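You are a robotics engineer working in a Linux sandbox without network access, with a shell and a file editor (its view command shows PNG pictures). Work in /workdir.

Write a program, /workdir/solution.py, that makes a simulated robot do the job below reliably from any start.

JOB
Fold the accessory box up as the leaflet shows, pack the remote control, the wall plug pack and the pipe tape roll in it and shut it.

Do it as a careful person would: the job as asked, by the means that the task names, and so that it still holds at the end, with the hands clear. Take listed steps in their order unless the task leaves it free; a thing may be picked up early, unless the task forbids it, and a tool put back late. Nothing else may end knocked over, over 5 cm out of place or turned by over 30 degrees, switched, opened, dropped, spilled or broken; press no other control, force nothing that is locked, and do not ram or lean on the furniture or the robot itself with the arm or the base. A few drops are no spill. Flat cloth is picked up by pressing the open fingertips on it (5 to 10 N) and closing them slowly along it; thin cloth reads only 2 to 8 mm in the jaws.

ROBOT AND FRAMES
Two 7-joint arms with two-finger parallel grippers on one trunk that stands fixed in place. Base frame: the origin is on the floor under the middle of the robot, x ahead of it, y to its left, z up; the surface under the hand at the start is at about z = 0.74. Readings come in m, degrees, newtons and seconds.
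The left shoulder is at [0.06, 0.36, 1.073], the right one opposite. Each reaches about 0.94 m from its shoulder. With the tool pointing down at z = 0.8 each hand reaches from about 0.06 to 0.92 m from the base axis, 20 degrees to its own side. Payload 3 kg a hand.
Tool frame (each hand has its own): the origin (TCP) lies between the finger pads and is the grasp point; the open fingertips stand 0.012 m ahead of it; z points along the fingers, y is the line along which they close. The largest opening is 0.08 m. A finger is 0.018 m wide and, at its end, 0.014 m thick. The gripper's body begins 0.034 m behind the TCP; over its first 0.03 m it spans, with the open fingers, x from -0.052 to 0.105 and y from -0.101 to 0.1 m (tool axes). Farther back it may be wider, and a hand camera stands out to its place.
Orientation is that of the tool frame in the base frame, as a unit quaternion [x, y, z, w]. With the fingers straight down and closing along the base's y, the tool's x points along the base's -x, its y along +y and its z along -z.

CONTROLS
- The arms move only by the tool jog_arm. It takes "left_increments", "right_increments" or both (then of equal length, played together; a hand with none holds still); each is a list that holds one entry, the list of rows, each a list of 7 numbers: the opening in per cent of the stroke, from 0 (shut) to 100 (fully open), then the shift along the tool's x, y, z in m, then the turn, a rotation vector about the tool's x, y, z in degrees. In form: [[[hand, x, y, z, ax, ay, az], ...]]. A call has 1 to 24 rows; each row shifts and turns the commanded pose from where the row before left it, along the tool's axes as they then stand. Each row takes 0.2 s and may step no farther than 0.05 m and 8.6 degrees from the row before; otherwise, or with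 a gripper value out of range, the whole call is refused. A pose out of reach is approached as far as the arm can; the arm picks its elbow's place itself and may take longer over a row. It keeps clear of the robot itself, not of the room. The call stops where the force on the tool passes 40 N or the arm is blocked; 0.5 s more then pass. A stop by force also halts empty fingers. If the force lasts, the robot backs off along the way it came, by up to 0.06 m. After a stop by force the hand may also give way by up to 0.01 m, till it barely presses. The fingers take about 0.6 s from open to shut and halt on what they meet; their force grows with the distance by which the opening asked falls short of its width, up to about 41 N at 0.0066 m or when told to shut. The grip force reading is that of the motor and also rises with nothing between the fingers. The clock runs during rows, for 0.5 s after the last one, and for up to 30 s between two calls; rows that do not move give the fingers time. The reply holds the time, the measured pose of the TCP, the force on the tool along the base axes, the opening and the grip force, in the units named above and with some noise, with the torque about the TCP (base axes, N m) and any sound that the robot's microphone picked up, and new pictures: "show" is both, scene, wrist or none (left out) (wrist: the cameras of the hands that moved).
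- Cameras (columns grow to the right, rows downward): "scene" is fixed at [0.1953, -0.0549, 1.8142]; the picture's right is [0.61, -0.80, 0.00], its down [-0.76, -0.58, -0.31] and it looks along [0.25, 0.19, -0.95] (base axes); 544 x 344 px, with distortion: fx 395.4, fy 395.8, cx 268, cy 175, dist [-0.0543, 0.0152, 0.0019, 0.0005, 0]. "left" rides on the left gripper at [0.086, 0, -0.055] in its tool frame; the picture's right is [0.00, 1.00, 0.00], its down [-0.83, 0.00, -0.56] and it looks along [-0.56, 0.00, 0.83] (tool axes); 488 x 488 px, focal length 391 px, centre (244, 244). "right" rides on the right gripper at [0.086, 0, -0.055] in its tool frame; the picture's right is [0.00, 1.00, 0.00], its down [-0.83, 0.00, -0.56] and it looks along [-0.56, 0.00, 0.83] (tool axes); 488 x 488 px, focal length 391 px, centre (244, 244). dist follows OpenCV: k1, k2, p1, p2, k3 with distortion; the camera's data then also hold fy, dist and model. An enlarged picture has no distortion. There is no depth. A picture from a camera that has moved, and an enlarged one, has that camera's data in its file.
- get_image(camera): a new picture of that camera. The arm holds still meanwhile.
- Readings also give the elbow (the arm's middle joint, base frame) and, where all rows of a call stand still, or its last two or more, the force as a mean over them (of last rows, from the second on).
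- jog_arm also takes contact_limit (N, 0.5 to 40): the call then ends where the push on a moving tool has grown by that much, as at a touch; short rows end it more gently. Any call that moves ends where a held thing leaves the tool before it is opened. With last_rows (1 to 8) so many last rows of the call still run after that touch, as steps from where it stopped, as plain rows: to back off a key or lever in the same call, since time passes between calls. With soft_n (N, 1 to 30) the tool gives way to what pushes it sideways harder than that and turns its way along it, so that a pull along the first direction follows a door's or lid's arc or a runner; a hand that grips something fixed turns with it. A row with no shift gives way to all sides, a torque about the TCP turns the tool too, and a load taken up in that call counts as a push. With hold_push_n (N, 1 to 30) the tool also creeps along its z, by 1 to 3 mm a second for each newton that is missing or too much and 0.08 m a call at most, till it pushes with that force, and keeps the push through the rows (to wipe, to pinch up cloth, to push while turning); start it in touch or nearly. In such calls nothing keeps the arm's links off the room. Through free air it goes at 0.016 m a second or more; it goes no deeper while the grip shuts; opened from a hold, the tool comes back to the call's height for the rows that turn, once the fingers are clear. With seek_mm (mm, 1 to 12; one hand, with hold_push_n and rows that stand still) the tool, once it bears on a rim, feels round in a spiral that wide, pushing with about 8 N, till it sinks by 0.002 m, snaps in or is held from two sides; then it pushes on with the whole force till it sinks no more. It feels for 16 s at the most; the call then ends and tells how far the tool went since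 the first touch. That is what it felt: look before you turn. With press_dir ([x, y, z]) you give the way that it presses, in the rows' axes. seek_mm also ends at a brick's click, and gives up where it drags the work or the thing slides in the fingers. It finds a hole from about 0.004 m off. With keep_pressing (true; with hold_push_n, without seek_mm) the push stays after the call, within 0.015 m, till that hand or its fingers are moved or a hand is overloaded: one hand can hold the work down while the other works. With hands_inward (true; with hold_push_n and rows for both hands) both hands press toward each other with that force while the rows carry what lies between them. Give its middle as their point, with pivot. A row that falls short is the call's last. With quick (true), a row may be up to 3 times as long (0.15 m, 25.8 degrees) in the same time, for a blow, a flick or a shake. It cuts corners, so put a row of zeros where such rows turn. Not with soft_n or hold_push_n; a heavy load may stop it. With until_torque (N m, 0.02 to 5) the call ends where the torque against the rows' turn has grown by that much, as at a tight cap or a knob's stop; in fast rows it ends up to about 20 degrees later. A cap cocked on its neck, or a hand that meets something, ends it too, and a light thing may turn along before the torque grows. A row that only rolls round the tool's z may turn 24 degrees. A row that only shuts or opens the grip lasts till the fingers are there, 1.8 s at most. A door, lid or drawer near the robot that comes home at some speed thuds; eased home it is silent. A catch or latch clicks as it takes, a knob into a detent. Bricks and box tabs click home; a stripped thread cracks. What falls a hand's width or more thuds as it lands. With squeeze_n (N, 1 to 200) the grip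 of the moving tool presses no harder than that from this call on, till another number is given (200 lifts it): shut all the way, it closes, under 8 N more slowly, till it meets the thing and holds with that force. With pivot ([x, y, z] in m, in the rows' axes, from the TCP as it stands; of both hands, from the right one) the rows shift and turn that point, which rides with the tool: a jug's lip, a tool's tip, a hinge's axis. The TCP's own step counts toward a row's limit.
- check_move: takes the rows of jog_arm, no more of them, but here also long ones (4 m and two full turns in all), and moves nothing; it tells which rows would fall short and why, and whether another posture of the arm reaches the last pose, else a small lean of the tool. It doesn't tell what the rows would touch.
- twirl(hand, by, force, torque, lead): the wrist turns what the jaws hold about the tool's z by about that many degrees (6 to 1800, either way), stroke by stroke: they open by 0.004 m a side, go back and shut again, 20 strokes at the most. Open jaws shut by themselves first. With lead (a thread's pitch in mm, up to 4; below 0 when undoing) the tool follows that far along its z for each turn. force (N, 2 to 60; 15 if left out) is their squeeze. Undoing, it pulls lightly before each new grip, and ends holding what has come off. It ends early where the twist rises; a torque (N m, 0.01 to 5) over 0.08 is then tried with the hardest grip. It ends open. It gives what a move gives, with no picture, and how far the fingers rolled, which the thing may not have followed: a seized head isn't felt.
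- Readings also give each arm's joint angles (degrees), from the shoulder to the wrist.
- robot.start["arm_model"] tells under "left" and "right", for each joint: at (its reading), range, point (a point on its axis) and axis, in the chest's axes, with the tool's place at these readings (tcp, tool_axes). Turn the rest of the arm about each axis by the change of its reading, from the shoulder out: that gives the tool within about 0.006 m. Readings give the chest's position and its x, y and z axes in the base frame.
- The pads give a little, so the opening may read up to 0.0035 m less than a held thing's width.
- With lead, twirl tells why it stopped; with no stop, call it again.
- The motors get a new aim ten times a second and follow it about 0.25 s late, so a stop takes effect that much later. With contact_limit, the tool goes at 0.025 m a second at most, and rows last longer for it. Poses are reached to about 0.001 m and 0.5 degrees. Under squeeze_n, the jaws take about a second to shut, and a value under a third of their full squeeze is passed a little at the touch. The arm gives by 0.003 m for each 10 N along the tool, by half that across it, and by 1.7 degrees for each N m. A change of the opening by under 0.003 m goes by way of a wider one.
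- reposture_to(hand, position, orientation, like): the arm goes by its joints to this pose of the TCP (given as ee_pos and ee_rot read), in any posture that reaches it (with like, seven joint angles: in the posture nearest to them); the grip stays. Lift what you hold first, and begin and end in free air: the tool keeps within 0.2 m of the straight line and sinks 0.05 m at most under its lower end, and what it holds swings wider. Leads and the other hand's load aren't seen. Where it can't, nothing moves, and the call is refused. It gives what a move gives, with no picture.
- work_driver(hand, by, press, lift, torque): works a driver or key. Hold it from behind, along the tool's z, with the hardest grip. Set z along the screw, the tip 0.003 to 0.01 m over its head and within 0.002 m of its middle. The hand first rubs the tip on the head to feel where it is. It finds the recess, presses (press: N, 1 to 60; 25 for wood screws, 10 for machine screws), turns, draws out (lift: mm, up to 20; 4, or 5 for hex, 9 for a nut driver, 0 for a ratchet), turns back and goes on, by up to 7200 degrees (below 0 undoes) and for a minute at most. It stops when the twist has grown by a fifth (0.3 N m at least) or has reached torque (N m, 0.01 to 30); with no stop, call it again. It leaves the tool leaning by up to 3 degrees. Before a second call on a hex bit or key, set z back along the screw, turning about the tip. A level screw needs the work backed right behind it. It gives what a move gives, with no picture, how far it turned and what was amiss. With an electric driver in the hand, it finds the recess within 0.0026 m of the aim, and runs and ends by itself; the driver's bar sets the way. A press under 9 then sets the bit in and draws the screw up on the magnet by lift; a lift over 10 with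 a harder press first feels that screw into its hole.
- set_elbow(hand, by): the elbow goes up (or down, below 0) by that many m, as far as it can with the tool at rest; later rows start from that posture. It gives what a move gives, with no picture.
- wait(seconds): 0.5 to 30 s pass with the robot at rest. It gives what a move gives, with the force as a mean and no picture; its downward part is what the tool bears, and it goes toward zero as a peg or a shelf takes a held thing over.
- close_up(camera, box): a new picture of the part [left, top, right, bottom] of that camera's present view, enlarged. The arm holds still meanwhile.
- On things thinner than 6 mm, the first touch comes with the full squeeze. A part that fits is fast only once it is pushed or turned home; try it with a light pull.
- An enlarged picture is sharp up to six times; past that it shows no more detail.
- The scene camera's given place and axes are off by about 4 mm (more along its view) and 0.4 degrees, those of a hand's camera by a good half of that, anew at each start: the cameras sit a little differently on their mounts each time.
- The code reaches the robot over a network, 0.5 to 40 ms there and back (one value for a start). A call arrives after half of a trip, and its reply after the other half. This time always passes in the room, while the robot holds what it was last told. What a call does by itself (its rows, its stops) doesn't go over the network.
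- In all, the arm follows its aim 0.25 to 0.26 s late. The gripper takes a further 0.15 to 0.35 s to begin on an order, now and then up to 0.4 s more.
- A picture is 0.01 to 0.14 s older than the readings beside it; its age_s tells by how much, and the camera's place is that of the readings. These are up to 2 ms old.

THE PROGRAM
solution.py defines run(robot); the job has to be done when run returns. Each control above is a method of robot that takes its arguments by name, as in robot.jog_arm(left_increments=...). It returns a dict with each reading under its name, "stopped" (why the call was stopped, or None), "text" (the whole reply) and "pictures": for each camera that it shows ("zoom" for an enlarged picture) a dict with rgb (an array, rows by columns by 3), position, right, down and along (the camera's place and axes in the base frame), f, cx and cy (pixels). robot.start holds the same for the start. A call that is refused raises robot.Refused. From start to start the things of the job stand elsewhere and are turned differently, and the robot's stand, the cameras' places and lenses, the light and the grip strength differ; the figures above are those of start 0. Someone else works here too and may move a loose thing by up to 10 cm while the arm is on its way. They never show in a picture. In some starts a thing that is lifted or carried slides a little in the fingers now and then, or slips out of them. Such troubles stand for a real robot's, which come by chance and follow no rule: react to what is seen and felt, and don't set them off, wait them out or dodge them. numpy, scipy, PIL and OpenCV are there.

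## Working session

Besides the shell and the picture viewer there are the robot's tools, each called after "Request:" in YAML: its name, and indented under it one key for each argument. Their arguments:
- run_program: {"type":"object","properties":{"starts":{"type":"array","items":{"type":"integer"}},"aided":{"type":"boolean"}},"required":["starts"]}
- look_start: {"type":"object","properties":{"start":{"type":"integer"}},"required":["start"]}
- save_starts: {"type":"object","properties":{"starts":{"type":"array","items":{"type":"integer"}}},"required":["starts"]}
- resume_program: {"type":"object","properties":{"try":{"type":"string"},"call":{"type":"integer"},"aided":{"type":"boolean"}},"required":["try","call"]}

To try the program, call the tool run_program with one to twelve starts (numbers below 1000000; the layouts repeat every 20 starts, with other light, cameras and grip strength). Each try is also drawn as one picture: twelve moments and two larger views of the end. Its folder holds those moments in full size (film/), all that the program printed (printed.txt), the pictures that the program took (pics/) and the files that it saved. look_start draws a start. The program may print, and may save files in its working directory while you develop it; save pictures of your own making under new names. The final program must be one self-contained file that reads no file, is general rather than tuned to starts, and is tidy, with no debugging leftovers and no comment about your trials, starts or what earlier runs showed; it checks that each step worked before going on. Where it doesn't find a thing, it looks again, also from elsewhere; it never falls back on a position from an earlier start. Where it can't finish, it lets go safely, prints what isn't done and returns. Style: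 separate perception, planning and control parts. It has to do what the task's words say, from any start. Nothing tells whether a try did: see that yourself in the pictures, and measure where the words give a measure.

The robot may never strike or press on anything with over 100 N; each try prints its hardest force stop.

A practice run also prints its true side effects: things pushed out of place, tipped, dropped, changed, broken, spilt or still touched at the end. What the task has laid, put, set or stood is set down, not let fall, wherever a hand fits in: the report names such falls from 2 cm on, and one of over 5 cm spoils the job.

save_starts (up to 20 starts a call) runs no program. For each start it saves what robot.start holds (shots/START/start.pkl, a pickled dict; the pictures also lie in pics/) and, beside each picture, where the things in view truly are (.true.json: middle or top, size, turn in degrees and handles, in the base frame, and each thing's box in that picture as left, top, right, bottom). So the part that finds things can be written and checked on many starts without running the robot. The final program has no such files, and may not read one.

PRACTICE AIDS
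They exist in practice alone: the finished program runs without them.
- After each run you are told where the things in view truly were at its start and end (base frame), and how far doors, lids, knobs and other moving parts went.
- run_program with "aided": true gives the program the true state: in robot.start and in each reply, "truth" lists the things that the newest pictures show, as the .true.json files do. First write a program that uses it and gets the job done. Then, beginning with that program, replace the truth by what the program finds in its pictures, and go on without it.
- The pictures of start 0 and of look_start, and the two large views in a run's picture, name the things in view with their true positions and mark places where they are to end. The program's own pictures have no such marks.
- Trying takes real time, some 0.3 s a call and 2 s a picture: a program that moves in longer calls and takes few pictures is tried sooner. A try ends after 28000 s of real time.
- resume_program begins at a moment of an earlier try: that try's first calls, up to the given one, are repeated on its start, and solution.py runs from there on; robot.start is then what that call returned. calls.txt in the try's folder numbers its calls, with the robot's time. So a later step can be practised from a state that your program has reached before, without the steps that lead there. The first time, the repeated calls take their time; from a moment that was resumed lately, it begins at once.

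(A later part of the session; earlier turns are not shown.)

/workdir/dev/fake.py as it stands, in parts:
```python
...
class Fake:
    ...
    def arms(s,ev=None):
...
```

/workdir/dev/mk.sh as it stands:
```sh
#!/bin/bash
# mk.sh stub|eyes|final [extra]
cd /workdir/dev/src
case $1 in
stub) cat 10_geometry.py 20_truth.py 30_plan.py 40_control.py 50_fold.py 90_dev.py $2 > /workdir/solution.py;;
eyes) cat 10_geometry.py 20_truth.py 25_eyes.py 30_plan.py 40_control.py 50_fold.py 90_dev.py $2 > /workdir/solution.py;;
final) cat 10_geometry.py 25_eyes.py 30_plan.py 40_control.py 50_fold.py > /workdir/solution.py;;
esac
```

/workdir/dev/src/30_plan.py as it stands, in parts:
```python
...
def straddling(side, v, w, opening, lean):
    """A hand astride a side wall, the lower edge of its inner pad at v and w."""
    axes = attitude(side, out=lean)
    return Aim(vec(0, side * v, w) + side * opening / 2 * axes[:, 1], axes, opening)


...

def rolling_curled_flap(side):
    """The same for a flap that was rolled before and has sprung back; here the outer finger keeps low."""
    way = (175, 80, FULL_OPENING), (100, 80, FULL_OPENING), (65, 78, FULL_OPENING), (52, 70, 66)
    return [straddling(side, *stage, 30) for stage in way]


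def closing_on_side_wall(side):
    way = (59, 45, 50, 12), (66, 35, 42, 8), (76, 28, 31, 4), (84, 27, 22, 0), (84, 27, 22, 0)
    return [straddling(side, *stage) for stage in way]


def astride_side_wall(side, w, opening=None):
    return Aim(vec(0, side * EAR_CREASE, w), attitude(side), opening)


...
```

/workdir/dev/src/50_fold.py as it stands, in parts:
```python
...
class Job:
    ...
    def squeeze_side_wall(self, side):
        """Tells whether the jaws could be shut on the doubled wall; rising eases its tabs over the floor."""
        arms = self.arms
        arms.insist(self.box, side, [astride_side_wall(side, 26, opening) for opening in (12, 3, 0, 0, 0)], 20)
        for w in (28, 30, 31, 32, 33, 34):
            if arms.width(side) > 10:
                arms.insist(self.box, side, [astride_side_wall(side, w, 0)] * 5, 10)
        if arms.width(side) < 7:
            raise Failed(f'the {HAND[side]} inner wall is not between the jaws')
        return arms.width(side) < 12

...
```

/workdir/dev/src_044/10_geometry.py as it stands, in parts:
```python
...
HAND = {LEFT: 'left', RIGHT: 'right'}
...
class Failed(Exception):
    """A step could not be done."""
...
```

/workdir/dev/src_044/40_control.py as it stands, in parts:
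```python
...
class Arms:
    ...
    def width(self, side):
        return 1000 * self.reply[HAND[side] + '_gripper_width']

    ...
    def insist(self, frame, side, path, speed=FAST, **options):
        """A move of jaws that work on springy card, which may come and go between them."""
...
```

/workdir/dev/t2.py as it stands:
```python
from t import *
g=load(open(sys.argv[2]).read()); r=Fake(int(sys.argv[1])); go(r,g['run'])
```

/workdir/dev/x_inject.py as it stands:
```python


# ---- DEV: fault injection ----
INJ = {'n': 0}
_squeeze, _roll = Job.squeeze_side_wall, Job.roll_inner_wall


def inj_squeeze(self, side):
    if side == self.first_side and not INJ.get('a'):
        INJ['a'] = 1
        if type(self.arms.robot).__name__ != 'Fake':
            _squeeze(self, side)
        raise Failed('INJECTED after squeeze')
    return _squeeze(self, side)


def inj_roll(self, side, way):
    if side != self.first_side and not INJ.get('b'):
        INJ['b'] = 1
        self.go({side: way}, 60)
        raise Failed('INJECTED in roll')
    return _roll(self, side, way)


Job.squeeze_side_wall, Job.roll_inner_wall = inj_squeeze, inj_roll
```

```bash
cd /workdir/dev; cat src/25_eyes.py
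```

```text
# ======================================================================================================
# Perception
# ======================================================================================================

CARD_TINT = 0.22            # card is redder than the table by more than this, as a log of red over blue
MOUNT_ERROR = np.array([2.5, 2.5, 3.5, 0.25, 0.25, 0.25])       # of a hand's camera: mm, then degrees
LEAST_FIT, LEAST_EDGE, LEAST_LIKENESS = 0.6, 0.33, 0.61         # to take the box, a flap or an accessory as seen
OPPONENT_COLOURS = np.array([(0.33, 1.4, 0.4), (0.33, -1.4, 0.4), (0.33, 0, -0.8)], np.float32)

# Points along the panels' outlines, in the flat blank: the panel's index, the place, the way along the outline.
Rim = namedtuple('Rim', 'panel point along')


def blank_rim(spacing=7.0):
    samples = []
    for index, panel in enumerate(PANELS.values()):
        for start, end in zip(panel.outline, np.roll(panel.outline, -1, axis=0)):
            length = np.linalg.norm(end - start)
            count = max(1, round(length / spacing))
            samples += [(index, start + (end - start) * share, (end - start) / length)
                        for share in (np.arange(count) + 0.5) / count]
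    return Rim(*map(np.array, zip(*samples)))


RIM = blank_rim()


def hand_spheres(reply, name):
    """Centres and radii (m) of spheres that enclose a hand and its forearm."""
    tcp, axes = np.array(reply[name + '_ee_pos']), Rotation.from_quat(reply[name + '_ee_rot']).as_matrix()
    half = 500 * reply[name + '_gripper_width']
    spheres = [(0, sign * (half + y), z, radius) for sign in (-1, 1)
               for y, z, radius in ((7, 4, 16), (9, -10, 17), (14, -26, 19))]
    spheres += [(0, y, z, 30) for y in range(-80, 81, 20) for z in (-55, -80)]
    spheres += [(-35, 0, -62, 30), (50, 0, -65, 25), (86, 0, -55, 24), (0, 0, -125, 58), (0, 0, -170, 68)]
    spheres = np.array(spheres, float) / 1000
    forearm = np.linspace(tcp - 0.22 * axes[:, 2], reply[name + '_elbow'], 8)
    return np.vstack([tcp + spheres[:, :3] @ axes.T, forearm]), np.r_[spheres[:, 3], np.full(len(forearm), 0.085)]


def pick(image, pixels):
    """The values of an image at pixels between its own; pixels is an array of rows of (column, row)."""
    pixels = np.clip(pixels, -1000, 2000).astype(np.float32)
    return cv2.remap(image, pixels.reshape(len(pixels), -1, 2), None, cv2.INTER_LINEAR).reshape(pixels.shape[:-1])


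class View:
    """A picture of a hand's camera."""

    def __init__(self, reply, side, correction, neutral):
        picture = reply['pictures'][HAND[side]]
        self.side, self.rgb = side, picture['rgb']
        self.focal, self.centre = picture['f'], vec(picture['cx'], picture['cy'])
        self.given = np.array(picture['position']), np.array([picture['right'], picture['down'], picture['along']])
        self.correct(correction)
        light = np.log(cv2.GaussianBlur(self.rgb.astype(np.float32), (0, 0), 0.7) + 8)
        self.shade = light.mean(axis=2)
        self.tint = light[..., 0] - light[..., 2]
        self.clear = self._clear_of_hands(reply)
        self.neutral = float(np.percentile(self.tint[self.clear > 0], 30)) if neutral is None else neutral
        self.card = np.clip((self.tint - self.neutral) / CARD_TINT * 2 - 2, -1, 1) * self.clear

    def correct(self, correction):
        """Takes the camera to sit off its given place and axes by that much."""
        position, axes = self.given
        self.position = position + correction[:3] @ axes / 1000
        self.axes = cv2.Rodrigues(np.radians(correction[3:]))[0] @ axes

    def project(self, points):
        local = (points - self.position) @ self.axes.T
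        return self.centre + self.focal * local[..., :2] / np.maximum(local[..., 2:], 0.02)

    def aimed_at(self, height):
        """The point at that height which lies in the middle of the picture."""
        return self.position + self.axes[2] * (height - self.position[2]) / min(self.axes[2, 2], -0.3)

    def _clear_of_hands(self, reply):
        clear = np.zeros(self.tint.shape, np.float32)
        clear[3:-3, 3:-3] = 1
        for name in HAND.values():
            for centre, radius in zip(*hand_spheres(reply, name)):
                depth = (centre - self.position) @ self.axes[2]
                if depth > 2.5 * radius:
                    column, row = self.project(centre)
                    cv2.circle(clear, (round(column), round(row)), round(1.15 * self.focal * radius / depth), 0, -1)
        return clear


class Shape:
    """The card as it would stand at a frame and with given fold angles."""

    def __init__(self, frame, folds):
        self.frame = frame
        self.places = list(panel_places(folds).values())[1:]

    def rim(self, chosen=slice(None), face=0.0):
        """Points of the rim, on the card's one or other face, in the base frame."""
        rotations, offsets = (np.array(part)[RIM.panel[chosen]] for part in zip(*self.places))
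        points = RIM.point[chosen] + np.multiply.outer(face, (0, 0, MID_CARD))
        return self.frame.to_world(np.einsum('nij,nj->ni', rotations, points) + offsets)

    def across_rim(self, view):
        """Where the rim lies in a view, and the directions across it."""
        rotations = np.array([rotation for rotation, _ in self.places])[RIM.panel]
        points = self.rim()
        pixels = view.project(points)
        along = view.project(points + np.einsum('nij,nj->ni', rotations, RIM.along) @ self.frame.axes.T / 1000) - pixels
        return pixels, along[:, ::-1] * (1, -1) / np.maximum(np.linalg.norm(along, axis=1, keepdims=True), 0.25)

    def mask(self, view, shrink=1, faces=(0,)):
        """The pixels of a view that the card covers."""
        mask = np.zeros(view.card[::shrink, ::shrink].shape, np.uint8)
        for panel, (rotation, offset) in zip(PANELS.values(), self.places):
            for face in faces:
                corners = self.frame.to_world((panel.outline + (0, 0, face * MID_CARD)) @ rotation.T + offset)
                cv2.fillPoly(mask, [np.round(view.project(corners) * 8 / shrink).astype(np.int32)], 1, shift=3)
        return mask

    def outline(self, view):
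        """The rim's points that stand out against the background: their indices, faces and outward directions."""
        mask = self.mask(view, faces=(-1, 0, 1)).astype(np.float32)
        pixels, across = self.across_rim(view)
        outward = across * np.sign(pick(mask, pixels - 4 * across) - pick(mask, pixels + 4 * across))[:, None]
        face = np.sign(np.sum((view.project(self.rim(face=np.ones(len(pixels)))) - pixels) * outward, axis=1))
        pixels = view.project(self.rim(face=face))
        seen = ((pick(mask, pixels + 1.7 * outward) < 0.3) & (pick(mask, pixels + 4 * outward) < 0.1)
                & (pick(mask, pixels - 3 * outward) > 0.9) & (pick(view.clear, pixels) > 0.9))
        return np.flatnonzero(seen), face[seen], outward[seen]

    def in_sight(self, view, points):
        """Which of the points no panel hides from the view."""
        eye, points = self.frame.to_local(view.position), self.frame.to_local(points)
        free = np.ones(len(points), bool)
        for panel, (rotation, offset) in zip(PANELS.values(), self.places):
            start, ends = (eye - offset) @ rotation - (0, 0, MID_CARD), (points - offset) @ rotation - (0, 0, MID_CARD)
            behind = (start[2] * ends[:, 2] < 0) & (abs(ends[:, 2]) > 2)
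            hits = (start + (ends - start) * start[2] / np.where(behind, start[2] - ends[:, 2], 1)[:, None])[:, :2]
            free &= ~(behind & np.all((hits > panel.outline.min(0)[:2]) & (hits < panel.outline.max(0)[:2]), axis=1))
        return free


def bent(folds, names, changes):
    return {**folds, **{name: folds[name] + change for name, change in zip(names, changes)}}


def overlap(views, shape):
    """How many more pixels of card than of background a shape covers."""
    return sum(4 * float(np.sum(view.card[::2, ::2] * shape.mask(view, 2))) for view in views)


def edge_strength(views, shape, name):
    """How well the pictures show an edge, with card on both sides of it, along the free rim of a panel."""
    panel, strengths = PANELS[name], []
    free = ((RIM.panel == list(PANELS).index(name))
            & (np.linalg.norm(np.cross(RIM.point - panel.hinge, panel.axis), axis=1) > 12))
    for view in views:
        pixels, across = (part[free] for part in shape.across_rim(view))
        profiles = pixels[:, None] + np.arange(-3, 4)[:, None] * across[:, None]
        strength = np.ptp(pick(view.shade, profiles), axis=1) * np.all(pick(view.card, profiles[:, ::6]) > 0, axis=1)
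        strengths += list(strength[shape.in_sight(view, shape.rim(free)) & (pick(view.clear, pixels) > 0.9)])
    return np.sum(np.tanh(np.array(strengths) / 0.3)) / (len(strengths) + 4)


def card_edges(view, shape, reach):
    """Finds the card's edge within reach of a shape's outline.

    Gives the outline's points that have an edge, with how far out it lies, and which of all points those are.
    """
    chosen, face, outward = shape.outline(view)
    if not len(chosen):
        return (chosen, face, outward, np.zeros(0)), np.zeros(0, bool)
    pixels = view.project(shape.rim(chosen, face))
    offsets = np.arange(-reach - 2, reach + 2.1, 0.5)
    profiles = pixels[:, None] + offsets[:, None] * outward[:, None]
    tint = np.minimum(pick(view.tint, profiles) - view.neutral, 3 * CARD_TINT)
    drop = (tint[:, :-6] - tint[:, 6:]) * pick(view.clear, profiles[:, 6:])
    best = np.argmax(drop * np.exp(-0.3 * (offsets[3:-3] / reach) ** 2), axis=1)
    near_best = abs(offsets[3:-3] - offsets[3 + best, None]) < 2.1
    peak = np.maximum(drop - 0.6 * drop.max(axis=1, keepdims=True), 0) * near_best
    found = (drop[np.arange(len(best)), best] > 0.6 * CARD_TINT) & (peak.sum(axis=1) > 0)
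    offset = (peak @ offsets[3:-3])[found] / peak.sum(axis=1)[found]
    return (chosen[found], face[found], outward[found], np.sum(pixels * outward, axis=1)[found] + offset), found


def centred_grid(columns, rows, spacing):
    return np.meshgrid(*((np.arange(count) + 0.5 - count / 2) * spacing for count in (columns, rows)))


def item_template(name, scale):
    """An accessory's top as it looks from above, with a margin of table; scale is in mm a pixel."""
    def patch(colour, u, v, width, length):
        image[(abs(across - u) < width / 2) & (abs(up - v) < length / 2)] = colour
    item, fine = ITEMS[name], 4
    columns, rows = (round((size + 8) / scale) for size in item[:2])
    across, up = centred_grid(columns * fine, rows * fine, scale / fine)
    image = np.full((*across.shape, 3), 150, np.float32)
    if name == REMOTE:
        patch((225, 225, 222), 0, 0.5, 42.5, item.length)
        patch((160, 178, 155), 0, 39, 34, 42.5)
        patch((115, 128, 112), 0, 39, 21, 13.5)
        for v in (5.3, -12.5, -30.5, -48.7):
            for u in (-9.5, 9.5):
                patch((205, 103, 54) if u < 0 < v else (158, 161, 170), u, v, 13, 8.2)
    elif name == PLUGS:
        image[:] = (105, 110, 125)
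        patch((215, 215, 215), 0, 0, item.width, item.length)
        for place in ((0, 12.5, 60, 6.5), (0, 0, 60, 6.5), (-13, -12.7, 8, 11), (0, -12.7, 8, 4), (13, -12.7, 8, 11)):
            patch((125, 135, 160), *place)
    else:
        for radius, colour in ((item.width / 2, (205, 195, 165)), (14, (125, 90, 50)), (12.5, (65, 50, 35))):
            image[np.hypot(across, up) < radius] = colour
    return cv2.resize(image, (columns, rows), interpolation=cv2.INTER_AREA)


def match_item(view, name, frame, reach, scale):
    """The best match of an accessory that lies turned like the frame and within reach of it: likeness and frame."""
    def detail(image):
        image = image @ OPPONENT_COLOURS
        return image - cv2.GaussianBlur(image, (0, 0), 8 / scale, borderType=cv2.BORDER_REPLICATE)
    blur = max(1.5, 0.6 * scale)
    template = detail(cv2.GaussianBlur(item_template(name, scale), (0, 0), blur / scale))
    half = round(reach / scale)
    u, v = centred_grid(template.shape[1] + 2 * half, template.shape[0] + 2 * half, scale)
    pixels = view.project(frame.to_world(np.dstack([u, v, np.full(u.shape, ITEMS[name].height)])))
    pixels = np.clip(pixels, -1000, 2000).astype(np.float32)
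    smooth = cv2.GaussianBlur(view.rgb, (0, 0), blur * view.focal / 1000 / np.linalg.norm(view.position - frame.origin))
    top = cv2.remap(smooth, pixels, None, cv2.INTER_LINEAR, borderMode=cv2.BORDER_REPLICATE)
    likeness = cv2.matchTemplate(detail(top.astype(np.float32)), template, cv2.TM_CCOEFF_NORMED)
    window = np.full(template.shape[:2], 1 / template[..., 0].size, np.float32)
    clear = cv2.matchTemplate(cv2.remap(view.clear, pixels, None, cv2.INTER_NEAREST), window, cv2.TM_CCORR)
    likeness[clear < 0.8] = 0
    _, best, _, (column, row) = cv2.minMaxLoc(likeness)
    return best, frame.shifted((column - half) * scale, (row - half) * scale)


class Eyes:
    """Finds the box and the accessories in the pictures of the two hand cameras."""

    def __init__(self):
        self.corrections = {side: np.zeros(6) for side in HAND}
        self.neutrals = dict.fromkeys(HAND)

    def views(self, replies):
        views = [View(reply, side, self.corrections[side], self.neutrals[side]) for reply in replies for side in HAND]
        self.neutrals = {view.side: view.neutral for view in views[:2]}
        return views

    def find_box(self, replies, near, folds, free=()):
        """Where the box stands and how the free panels are folded; it is sought near the frame, then everywhere."""
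        views = self.views(replies)
        for search in (False, True):
            box, angles = self._cover(views, self._search(views, near, folds) if search else near, folds, free)
            box, angles, fit = self._align(views, box, angles, free)
            if fit > LEAST_FIT:
                break
        else:
            raise Unseen('the box is not seen')
        for name in free:
            if 'ear' in name or 'wing' in name:
                strength, angle = max((edge_strength(views, Shape(box, {**angles, name: angle}), name), angle)
                                      for angle in np.arange(30.0, 124, 2))
                angles[name] = angle if strength > LEAST_EDGE else min(angles[name], 45.0)
        return box, angles

    def calibrate(self, replies, box, folds, leeway):
        """Corrects the cameras' mounts so that all pictures agree on the box, whose height has a leeway in mm."""
        return self._align(self.views(replies), box, folds, (), leeway)[0]

    def find_item(self, replies, name, near, reach=None):
        """The frame of an accessory that lies within reach (mm) of the given one, else anywhere in view; or None."""
        def likeness(match):
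            return match[0] - 0.3 * np.linalg.norm(match[2].position - match[1].origin)
        matches = []
        for view in self.views(replies):
            middle = near.origin if reach else view.aimed_at(near.origin[2])
            matches += [(*match_item(view, name, Frame(middle, 90 + yaw), reach or 340, 2.5), view)
                        for yaw in ([0] if name == TAPE else range(0, 360, 8))]
        best, spot, view = max(matches, key=likeness)
        for step, scale in ((3, 1.0), (1, 0.5)):
            turns = [0] if name == TAPE else step * np.arange(-2, 3)
            best, spot = max((match_item(view, name, spot.shifted(yaw=yaw), 6 * scale, scale) for yaw in turns),
                             key=lambda match: match[0])
        return spot if best > LEAST_LIKENESS else None

    @staticmethod
    def _search(views, near, folds):
        """The frame, out of a coarse grid over the table, at which the panels fall on most card."""
        points = np.array([(corner + 2 * panel.outline.mean(0)) / 3 @ rotation.T + offset for panel, (rotation, offset)
                           in zip(PANELS.values(), Shape(ROOM, folds).places) for corner in panel.outline])
        origins = np.array([(x, y, near.origin[2])
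                            for x in np.arange(0.25, 0.68, 0.012) for y in np.arange(-0.26, 0.26, 0.012)])
        yaws = np.arange(-60, 61, 5)
        trials = (origins[:, None] + ROOM.shifted(yaw=yaw).to_world(points) for yaw in yaws)
        scores = [sum(pick(view.card, view.project(trial)).sum(axis=1) for view in views) for trial in trials]
        best_yaw, best_origin = np.unravel_index(np.argmax(scores), np.shape(scores))
        return Frame(origins[best_origin], yaws[best_yaw])

    @staticmethod
    def _cover(views, box, folds, free):
        """Shifts and folds the shape, one freedom at a time, till it covers the most card."""
        def shape(values):
            return box.shifted(*values[:2], 0, values[2]), bent(folds, free, values[3:])

        def gain(values):
            return overlap(views, Shape(*shape(values))) - 3 * np.abs(values).sum()
        values = np.zeros(3 + len(free))
        for shift, swing, count in ((8, 8, 8), (8, 6, 3), (4, 4, 2), (4, 2, 2), (2, 2, 1), (2, 1, 1)):
            for index, step in enumerate(np.diag([shift, shift, shift / 3] + [swing] * len(free))):
                most = count if index > 2 else 2
                values = max((values + times * step for times in range(-most, most + 1)), key=gain)
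        return shape(values)

    def _align(self, views, box, folds, free, leeway=None):
        """Fits the shape's outline to the card's edges, with leeway also its height and the cameras' mounts.

        Gives the frame, the fold angles and the share of the outline that lies on an edge.
        """
        def shape(values):
            if leeway:
                for view in views:
                    view.correct(values[-12:-6] if view.side == LEFT else values[-6:])
            return box.shifted(*values[:2], values[-13] if leeway else 0, values[2]), bent(folds, free, values[3:])

        def gaps(values):
            card = Shape(*shape(values))
            return np.concatenate([np.sum(view.project(card.rim(chosen, face)) * outward, axis=1) - edge
                                   for view, (chosen, face, outward, edge) in zip(views, edges)])
        spread, values = np.r_[10, 10, 3, np.full(len(free), 5)], np.zeros(3 + len(free))
        if leeway:
            spread = np.r_[spread, leeway, MOUNT_ERROR, MOUNT_ERROR]
            values = np.r_[values, 0, self.corrections[LEFT], self.corrections[RIGHT]]
        for reach in (12, 8, 5, 3, 3):
            edges, found = zip(*(card_edges(view, Shape(*shape(values)), reach) for view in views))
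            weights = 0.5 / np.sqrt(1 + (3 * gaps(values) / reach) ** 2)
            values = least_squares(lambda trial: np.r_[weights * gaps(trial), trial / spread], values,
                                   x_scale=spread, max_nfev=4).x
        if leeway:
            self.corrections = {LEFT: values[-12:-6], RIGHT: values[-6:]}
        fit = np.sum(abs(gaps(values)) < 2.5) / max(30, sum(map(len, found)))
        return (*shape(values), fit)
```

```bash
cd /workdir/dev; python - <<'E'
import re
p='src/30_plan.py'; s=open(p).read()
old=s[s.index("def rolling_curled_flap"):s.index("def closing_on_side_wall")]
new='''def rolling_curled_flap(side):
    """The same for a flap that was rolled before and has sprung back; the lean keeps the outer finger low."""
    way = (175, 78, 40), (100, 78, 40), (78, 78, 40), (66, 76, 35), (60, 68, 20)
    return [straddling(side, v, w, 56, lean) for v, w, lean in way]


'''
s=s.replace(old,new); open(p,'w').write(s)
p='src/50_fold.py'; s=open(p).read()
s=s.replace("""            if arms.width(side) > 10:
                arms.insist(self.box, side, [astride_side_wall(side, w, 0)] * 5, 10)
        if arms.width(side) < 7:
            raise Failed(f'the {HAND[side]} inner wall is not between the jaws')
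""","""            if 10 < arms.width(side) < 40:
                arms.insist(self.box, side, [astride_side_wall(side, w, 0)] * 5, 10)
        if not 7 < arms.width(side) < 40:
            raise Failed(f'the {HAND[side]} inner wall does not hang between the jaws')
""")
open(p,'w').write(s)
E
cat t.py; (python t2.py 9 x_inject.py > /tmp/i9.txt 2>&1 &  python t2.py 12 x_inject.py > /tmp/i12.txt 2>&1; wait); grep -n -E '!!!|shut\.|Gave|gap' /tmp/i9.txt /tmp/i12.txt | cut -c1-220 | head -40
```

```text
import sys,time,traceback,os; sys.path.insert(0,'/workdir/dev')
from fake import *
def load(extra=''):
    g={'__name__':'sol'}; exec(compile(''.join(open('/workdir/dev/src/'+f).read() for f in ('10_geometry.py','20_truth.py','30_plan.py','40_control.py','50_fold.py','90_dev.py'))+extra,'sol','exec'),g); return g
def go(r,fn):
    t=time.time()
    try: fn(r)
    except Exception as e: print('EXC',repr(e),[x.name for x in traceback.extract_tb(e.__traceback__)][-4:],traceback.extract_tb(e.__traceback__)[-1].lineno)
    pickle.dump((r.track,{h:np.radians(r.S[h+'_joint angles']) for h in H}),open('/tmp/track.pkl','wb'))
    r.report(); print('real',round(time.time()-t))
if __name__=='__main__':
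    g=load(); r=Fake(int(sys.argv[1])); go(r,g['run']); r.film(n=16)
/tmp/i9.txt:158:!!! FAIL 157 ['lock_side_wall', 'press_tabs_home'] INJECTED after squeeze
/tmp/i9.txt:201:!!! FAIL 199 ['fold_side_wall', 'lock_side_wall'] INJECTED in roll
/tmp/i9.txt:369:The box is folded, packed and shut.
/tmp/i9.txt:370:look_over_table gap 0.241 bulge bulge lim 31 l4 low 0.393 rl7 side 0.49  
/tmp/i9.txt:371:go_to_lookout  gap 0.057 hand l7 lim 8 r4 low 0.114 ll7 side 0.5  right body/front wall 0@322; left body/left wall top 0@362; left body/left inner wall 1@362; left body/front wall 2@362
/tmp/i9.txt:372:survey         gap 0.243 bulge bulge lim 34 l4 low 0.406 ll7 side 0.48  
/tmp/i9.txt:373:pick_up        gap 0.25 bulge bulge lim 9 r4 low 0.156 ll7 side 0.54  
/tmp/i9.txt:374:close_on       gap 0.351 elbow bulge lim 10 r4 low 0.095 ll7 side 0.54  
/tmp/i9.txt:375:lay_aside      gap 0.361 bulge l5b lim 13 r4 low 0.094 ll7 side 0.5  
/tmp/i9.txt:376:raise_front_wall gap 0.16 hand hand lim 13 r4 low 0.186 rl7 side 0.49  
/tmp/i9.txt:377:hover_over_blank gap 0.058 hand hand lim 12 r4 low 0.115 ll7 side 0.48  
/tmp/i9.txt:378:feel_table     gap 0.055 hand hand lim 13 r4 low 0.088 rl7 side 0.48  
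/tmp/i9.txt:379:pry_front_wall gap 0.076 hand hand lim 8 r4 low 0.053 ll7 side 0.48  
/tmp/i9.txt:380:push_front_wall gap 0.065 hand hand lim 11 r4 low 0.053 ll7 side 0.48  left camera/right block 11@98
/tmp/i9.txt:381:grip_leaning_wall gap 0.198 bulge bulge lim 10 r4 low 0.114 rl7 side 0.48  right body/front wall 9@121
/tmp/i9.txt:382:lower_over_wall gap 0.051 l7 l7 lim 10 r4 low 0.114 ll7 side 0.48  right body/front wall 0@329; left body/left wall top 0@330; right body/right lid wing 0@416; left body/left inner wall 1@330
/tmp/i9.txt:383:drag           gap 0.111 hand l7 lim 12 r4 low 0.114 ll7 side 0.48  right body/front wall 0@441; right body/right lid wing 4@441; left body/front wall 6@211; right body/right front ear 7@238
/tmp/i9.txt:384:swing_base_over gap 0.055 bulge l7 lim 8 r4 low 0.077 ll7 side 0.48  right body/front wall 8@148; left block/base 9@139; left block/left outer wall 9@139; right body/right front ear 10@155
/tmp/i9.txt:385:set_down       gap 0.05 hand l7 lim 9 r4 low 0.098 ll7 side 0.49  right body/right inner wall 0@339; left body/left wall top 0@361; left body/left inner wall 1@265; right body/front wall 2@292
/tmp/i9.txt:386:fold_back_wall gap 0.218 bulge l5b lim 24 r4 low 0.114 rl7 side 0.48  right body/front wall 8@170; right body/right front ear 10@170
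/tmp/i9.txt:387:grip_upright_wall gap 0.051 l7 l7 lim 7 r4 low 0.114 ll7 side 0.48  right body/front wall 0@326; left body/left wall top 0@330; right body/right lid wing 0@415; left body/left inner wall 1@330
/tmp/i9.txt:388:release        gap 0.037 hand l6b lim 7 r4 low 0.114 ll7 side 0.48  right body/front wall 0@419; right body/right lid wing 0@419; left body/left wall top 1@419; left body/left inner wall 2@419
/tmp/i9.txt:389:fold_front_ear gap 0.054 hand hand lim 7 r4 low 0.114 ll7 side 0.48  right body/front wall 5@228; left body/front wall 7@179; right body/right front ear 7@228; left body/left front ear 9@179
/tmp/i9.txt:390:fold_back_ear  gap 0.043 bulge l7 lim 16 l4 low 0.094 ll7 side 0.55  left body/front wall -7@194; left camera/front wall 2@248; left camera/left front ear 3@248; right block/right lid wing 4@201
/tmp/i9.txt:391:fold_ears      gap 0.273 hand l7 lim 24 l4 low 0.114 ll7 side 0.48  right body/front wall 5@260; left body/front wall 6@214; right body/right front ear 7@260; left body/left front ear 9@214
/tmp/i9.txt:392:raise_side_flap gap 0.108 hand l7 lim 8 r4 low 0.098 ll7 side 0.49  left body/left wall top 1@346; right body/right inner wall 2@338; left body/left inner wall 2@346; left body/front wall 3@349
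/tmp/i9.txt:393:roll_inner_wall gap 0.033 hand hand lim 23 l4 low 0.103 rl7 side 0.48  right body/front wall 0@310; left body/left wall top 1@373; left body/left inner wall 2@373; left body/front wall 3@373
/tmp/i9.txt:394:lift_off       gap 0.036 hand hand lim 25 r4 low 0.106 ll7 side 0.48  left body/left wall top 0@356; left body/left inner wall 1@356; right body/front wall 2@288; left body/front wall 2@356
/tmp/i9.txt:395:withdraw       gap 0.051 hand l7 lim 25 r4 low 0.106 ll7 side 0.48  left body/left wall top 0@359; left body/left inner wall 1@359; right body/front wall 2@291; left body/front wall 2@359
/tmp/i9.txt:396:look_again     gap 0.269 l7 hand lim 25 r4 low 0.114 ll7 side 0.48  left body/left wall top 0@364; left body/left inner wall 1@364; right body/front wall 2@296; left body/front wall 2@364
/tmp/i9.txt:397:reach_for_curled_flap gap 0.199 hand l6b lim 22 l4 low 0.103 rl7 side 0.48  left body/left wall top 0@365; left body/left inner wall 1@365; right body/front wall 2@297; left body/front wall 2@365
/tmp/i9.txt:398:squeeze_side_wall gap 0.036 hand hand lim 25 r4 low 0.103 rl7 side 0.48  right body/front wall 0@312; left body/left wall top 2@381; left body/left outer wall 3@381; left body/left inner wall 3@381
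/tmp/i9.txt:399:press_wall_top gap 0.038 hand hand lim 25 r4 low 0.103 rl7 side 0.48  right body/front wall 0@314; left body/left wall top 0@316; right body/right wall top 0@384; left body/left outer wall 1@316
/tmp/i9.txt:400:press_tabs_home gap 0.035 hand hand lim 25 r4 low 0.103 rl7 side 0.48  left body/left wall top 0@318; right body/front wall 0@318; right body/right wall top 0@386; left body/left outer wall 1@318
/tmp/i9.txt:401:lock_side_wall gap 0.035 hand hand lim 23 r4 low 0.103 rl7 side 0.48  left body/left wall top 0@319; right body/front wall 0@319; left body/left outer wall 1@319; left body/left inner wall 1@319
/tmp/i9.txt:402:fold_side_wall gap 0.27 l7 hand lim 25 r4 low 0.114 ll7 side 0.48  right body/front wall 0@325; left body/left wall top 1@393; left body/front wall 3@393; left body/left outer wall 3@393
/tmp/i9.txt:403:inj_roll       gap 0.059 l7 hand lim 22 r4 low 0.106 ll7 side 0.48  left body/left wall top 1@354; left body/left inner wall 2@354; left body/front wall 3@354; left body/left back ear 4@354
/tmp/i9.txt:404:fold_wing      gap 0.049 bulge l7 lim 16 l4 low 0.114 ll7 side 0.54  left body/left wall top 0@400; left body/lid 0@400; right body/lid 0@400; left body/left lid wing 0@401
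/tmp/i9.txt:405:bend_lid_back  gap 0.072 bulge l7 lim 23 r4 low 0.115 rl7 side 0.48  right body/front wall 0@442; right body/right lid wing 4@442; left body/left lid wing 6@450; left body/tuck flap 8@445
/tmp/i9.txt:406:open_lid       gap 0.243 bulge bulge lim 33 l4 low 0.406 ll7 side 0.48  
```

```bash
cd /workdir/dev; grep -n -E '!!!|shut\.|Gave' /tmp/i12.txt | cut -c1-200; sed -n 158,180p /tmp/i9.txt | cut -c1-200; echo; sed -n 201,218p /tmp/i9.txt | cut -c1-200
```

```text
48:!!! FAIL 46 ['raise_front_wall', 'pry_front_wall'] force on the left tool passed its limit
170:!!! FAIL 167 ['lock_side_wall', 'press_tabs_home'] INJECTED after squeeze
215:!!! FAIL 211 ['fold_side_wall', 'lock_side_wall'] INJECTED in roll
383:The box is folded, packed and shut.
!!! FAIL 157 ['lock_side_wall', 'press_tabs_home'] INJECTED after squeeze
158 291.3 withdraw:13  | l [-0.0,95.0,140.4] F[0,0,0] o80.0 q42,5,-7,143,1,32,33
159 292.2 withdraw:16 
160 293.1 set_down:1<withdraw:18 box[0,-3,5]y0t3 fw=86 | r [-61.4,-69.5,30.1] F[0,0,1] o2.3 q11,22,23,149,-22,7,-36
161 295.9 go_to_lookout:3<go_to_lookouts:3  | l [15.0,230.3,320.1] F[0,0,0] o80.0 q10,-21,7,141,3,60,-75
162 296.8 look_again:5 
163 298.6 reach_for_curled_flap:2<lock_side_wall:5 box[0,0,5]y0t3 | l [0.0,196.4,139.9] F[0,0,0] o80.0 q-12,0,25,152,69,42,-47
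164 300.1 reach_for_curled_flap:3<lock_side_wall:5  | l [0.0,196.4,60.0] F[0,0,0] o56.0 q-12,16,25,147,77,33,-60
165 301.6 reach_for_curled_flap:4<lock_side_wall:5 box[0,0,4]y0t2 fw=88 | r [-61.6,-66.8,26.8] F[0,0,1] o2.3 q12,23,22,149,-22,6,-36
166 303.1 reach_for_curled_flap:4<lock_side_wall:5 box[0,0,2]y0 fw=89 | r [-61.7,-66.8,23.5] F[0,0,1] o2.3 q12,23,21,149,-23,6,-35
167 304.6 reach_for_curled_flap:4<lock_side_wall:5 fw=90 | r [-61.7,-66.8,22.7] F[0,0,7] o2.3 q13,24,21,149,-23,6,-35
168 305.9 reach_for_curled_flap:4<lock_side_wall:5  | r [-61.7,-66.8,22.6] F[0,0,10] o2.3 q13,24,20,149,-23,5,-35
169 309.0 roll_inner_wall:2<inj_roll:5 box[0,-1,2]y0 lbe=88 liw=53 low=79 lwt=50 | l [0.0,86.8,58.5] F[0,1,0] o56.1 q14,19,22,143,52,12,-16 | r [-61.5,-66.8,21.8] F[0,0,8] o2.3 q13,24,20,149,-23,5,-35
170 309.9 roll_inner_wall:3<inj_roll:5 box[0,-2,2]y0 liw=58 low=80 lwt=56 l=1 | l [-0.0,83.3,49.2] F[0,1,1] o56.0 q23,20,14,143,40,11,-3 | r [-61.6,-66.8,20.8] F[0,0,6] o2.3 q13,24,20,149,-23,5,-35
171 312.2 roll_inner_wall:5<inj_roll:5 box[-1,-2,2]y0 bw=83 lbe=89 liw=87 low=89 lwt=76 l=0 rw=1 | l [0.0,93.7,27.3] F[0,-3,1] o22.2 q48,24,-11,140,16,17,23 | r [-61.7,-66.6,20.0] F[0,1,4] o2.4 q13,24
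172 313.9 squeeze_side_wall:3<inj_squeeze:6 box[-1,-3,2]y1 lbe=90 lfe=90 liw=90 low=90 lwt=90 | l [0.4,98.1,26.4] F[1,-5,1] o8.2 q48,24,-11,141,16,16,22 | r [-61.5,-65.5,20.1] F[0,3,4] o2.4 q13,24,20,
173 315.0 press_wall_top:3<press_tabs_home:5 rfe=96 | l [0.2,98.0,26.4] F[0,-5,1] o8.8 q48,24,-11,141,16,16,22 | r [-61.5,-65.4,20.0] F[0,3,4] o2.4 q13,24,20,149,-23,5,-35
174 317.5 press_wall_top:4<press_tabs_home:5 rfe=95 | l [0.0,97.4,20.1] F[0,-6,5] o8.9 q47,25,-10,141,16,16,22 | r [-61.3,-65.2,20.0] F[1,4,4] o2.4 q13,24,20,149,-23,5,-35
175 318.4 press_tabs_home:8<lock_side_wall:10 box[-1,-4,2]y1 bw=84 | l [0.3,96.6,21.2] F[1,-2,0] o8.8 q48,24,-11,140,16,16,22 | r [-61.3,-65.4,20.2] F[1,3,4] o2.4 q13,24,20,149,-23,5,-35
176 319.5 lock_side_wall:14<fold_side_wall:3 box[0,-5,2]y0 | l [0.0,97.4,21.2] F[0,0,0] o26.0 q48,24,-11,140,16,16,22 | r [-61.3,-66.1,20.2] F[1,2,4] o2.3 q13,24,20,149,-23,5,-35
177 320.8 lock_side_wall:15<fold_side_wall:3 box[0,-5,3]y0t1 bw=83 row=1 | l [-0.0,170.3,140.0] F[0,0,0] o26.0 q50,-0,-24,150,-0,30,26 | r [-61.4,-66.2,20.3] F[1,2,5] o2.3 q13,24,20,149,-23,5,-35
178 321.9 lock_side_wall:16<fold_side_wall:3 box[0,-5,9]y0t4 fw=86 row=2 | r [-61.2,-66.8,30.0] F[0,0,1] o2.3 q11,22,23,149,-22,7,-36
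179 324.5 go_to_lookout:3<go_to_lookouts:3 box[0,-5,9]y0t5 fw=85 | l [15.0,231.6,320.1] F[0,0,0] o26.0 q10,-21,7,141,3,60,-74

!!! FAIL 199 ['fold_side_wall', 'lock_side_wall'] INJECTED in roll
200 359.9 withdraw:13  | l [-61.8,71.0,22.7] F[0,0,4] o2.3 q14,24,21,148,-23,6,-35 | r [-0.0,-87.0,140.0] F[0,0,0] o80.0 q7,4,26,147,28,24,8
201 360.8 withdraw:16  | l [-61.8,71.0,22.7] F[0,0,4] o2.3 q14,24,21,148,-23,6,-35
202 361.7 set_down:1<withdraw:18 box[0,-2,5]y0t4 fw=86 liw=89 lwt=91 | l [-61.7,70.1,30.0] F[-1,0,1] o2.3 q12,22,23,148,-22,7,-35
203 364.0 go_to_lookout:3<go_to_lookouts:3 box[0,-2,6]y0t4 liw=90 lwt=90 | r [15.0,-225.7,320.1] F[0,0,0] o80.0 q10,-22,7,141,3,60,-75
204 364.9 look_again:5 
205 366.7 reach_for_curled_flap:2<lock_side_wall:5 box[0,0,5]y0t4 | r [0.0,-196.5,140.0] F[0,0,0] o80.0 q-13,-0,23,152,68,43,-47
206 368.2 reach_for_curled_flap:3<lock_side_wall:5  | r [-0.0,-196.4,60.0] F[0,0,0] o56.0 q-12,16,24,148,76,34,-60
207 369.7 reach_for_curled_flap:4<lock_side_wall:5 box[0,0,3]y0t2 fw=88 | l [-61.8,72.5,26.9] F[0,0,1] o2.3 q13,23,22,148,-22,7,-35
208 371.2 reach_for_curled_flap:4<lock_side_wall:5 box[0,0,2]y0 fw=90 | l [-61.9,72.6,23.7] F[0,0,2] o2.3 q14,24,21,148,-22,6,-35
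209 372.7 reach_for_curled_flap:4<lock_side_wall:5  | l [-61.9,72.5,23.8] F[0,0,9] o2.3 q14,24,20,148,-23,6,-34
210 375.8 roll_inner_wall:2<inj_roll:5 box[0,0,1]y0 riw=9 row=90 rwt=78 | l [-61.9,72.5,23.8] F[0,0,9] o2.3 q14,24,20,148,-23,6,-34 | r [0.1,-86.8,59.7] F[0,-1,3] o56.0 q13,18,22,144,53,12,-18
211 376.7 roll_inner_wall:3<inj_roll:5 box[0,-1,1]y0 riw=10 rwt=91 | l [-61.9,72.5,24.3] F[0,0,10] o2.3 q14,24,20,148,-23,6,-34 | r [0.1,-83.3,50.1] F[0,0,3] o56.0 q21,20,15,144,41,11,-6
212 378.2 roll_inner_wall:4<inj_roll:5 box[0,-1,2]y0 rwt=92 | l [-61.9,72.5,24.2] F[0,0,4] o2.3 q14,24,21,148,-23,6,-35
213 380.5 roll_inner_wall:5<inj_roll:5 bw=84 rfe=93 riw=64 rwt=96 | l [-61.9,73.1,24.9] F[0,1,6] o2.3 q14,24,21,148,-23,6,-35 | r [-0.0,-94.1,28.0] F[0,2,2] o22.3 q47,23,-11,142,16,16,22
214 382.2 squeeze_side_wall:3<inj_squeeze:6 box[0,0,2]y0 rfe=90 riw=90 rwt=90 | l [-61.9,73.3,24.5] F[0,2,5] o2.3 q14,24,21,148,-23,6,-35 | r [-0.0,-100.4,27.2] F[0,0,3] o8.2 q46,23,-11,142,16,16,21
215 383.3 press_wall_top:3<press_tabs_home:5  | l [-61.9,73.3,24.5] F[0,2,5] o2.3 q14,24,21,148,-23,6,-35
216 385.8 press_wall_top:4<press_tabs_home:5  | l [-61.9,73.2,24.4] F[0,2,5] o2.3 q14,24,21,148,-23,6,-35 | r [0.0,-100.3,20.1] F[0,0,5] o8.7 q46,24,-10,142,16,15,20
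```

```bash
cd /workdir/dev; cp -r src src_045; ./mk.sh eyes /workdir/dev/x_inject.py; python -c "import ast;ast.parse(open('/workdir/solution.py').read())"
```

```text
(no output)
```

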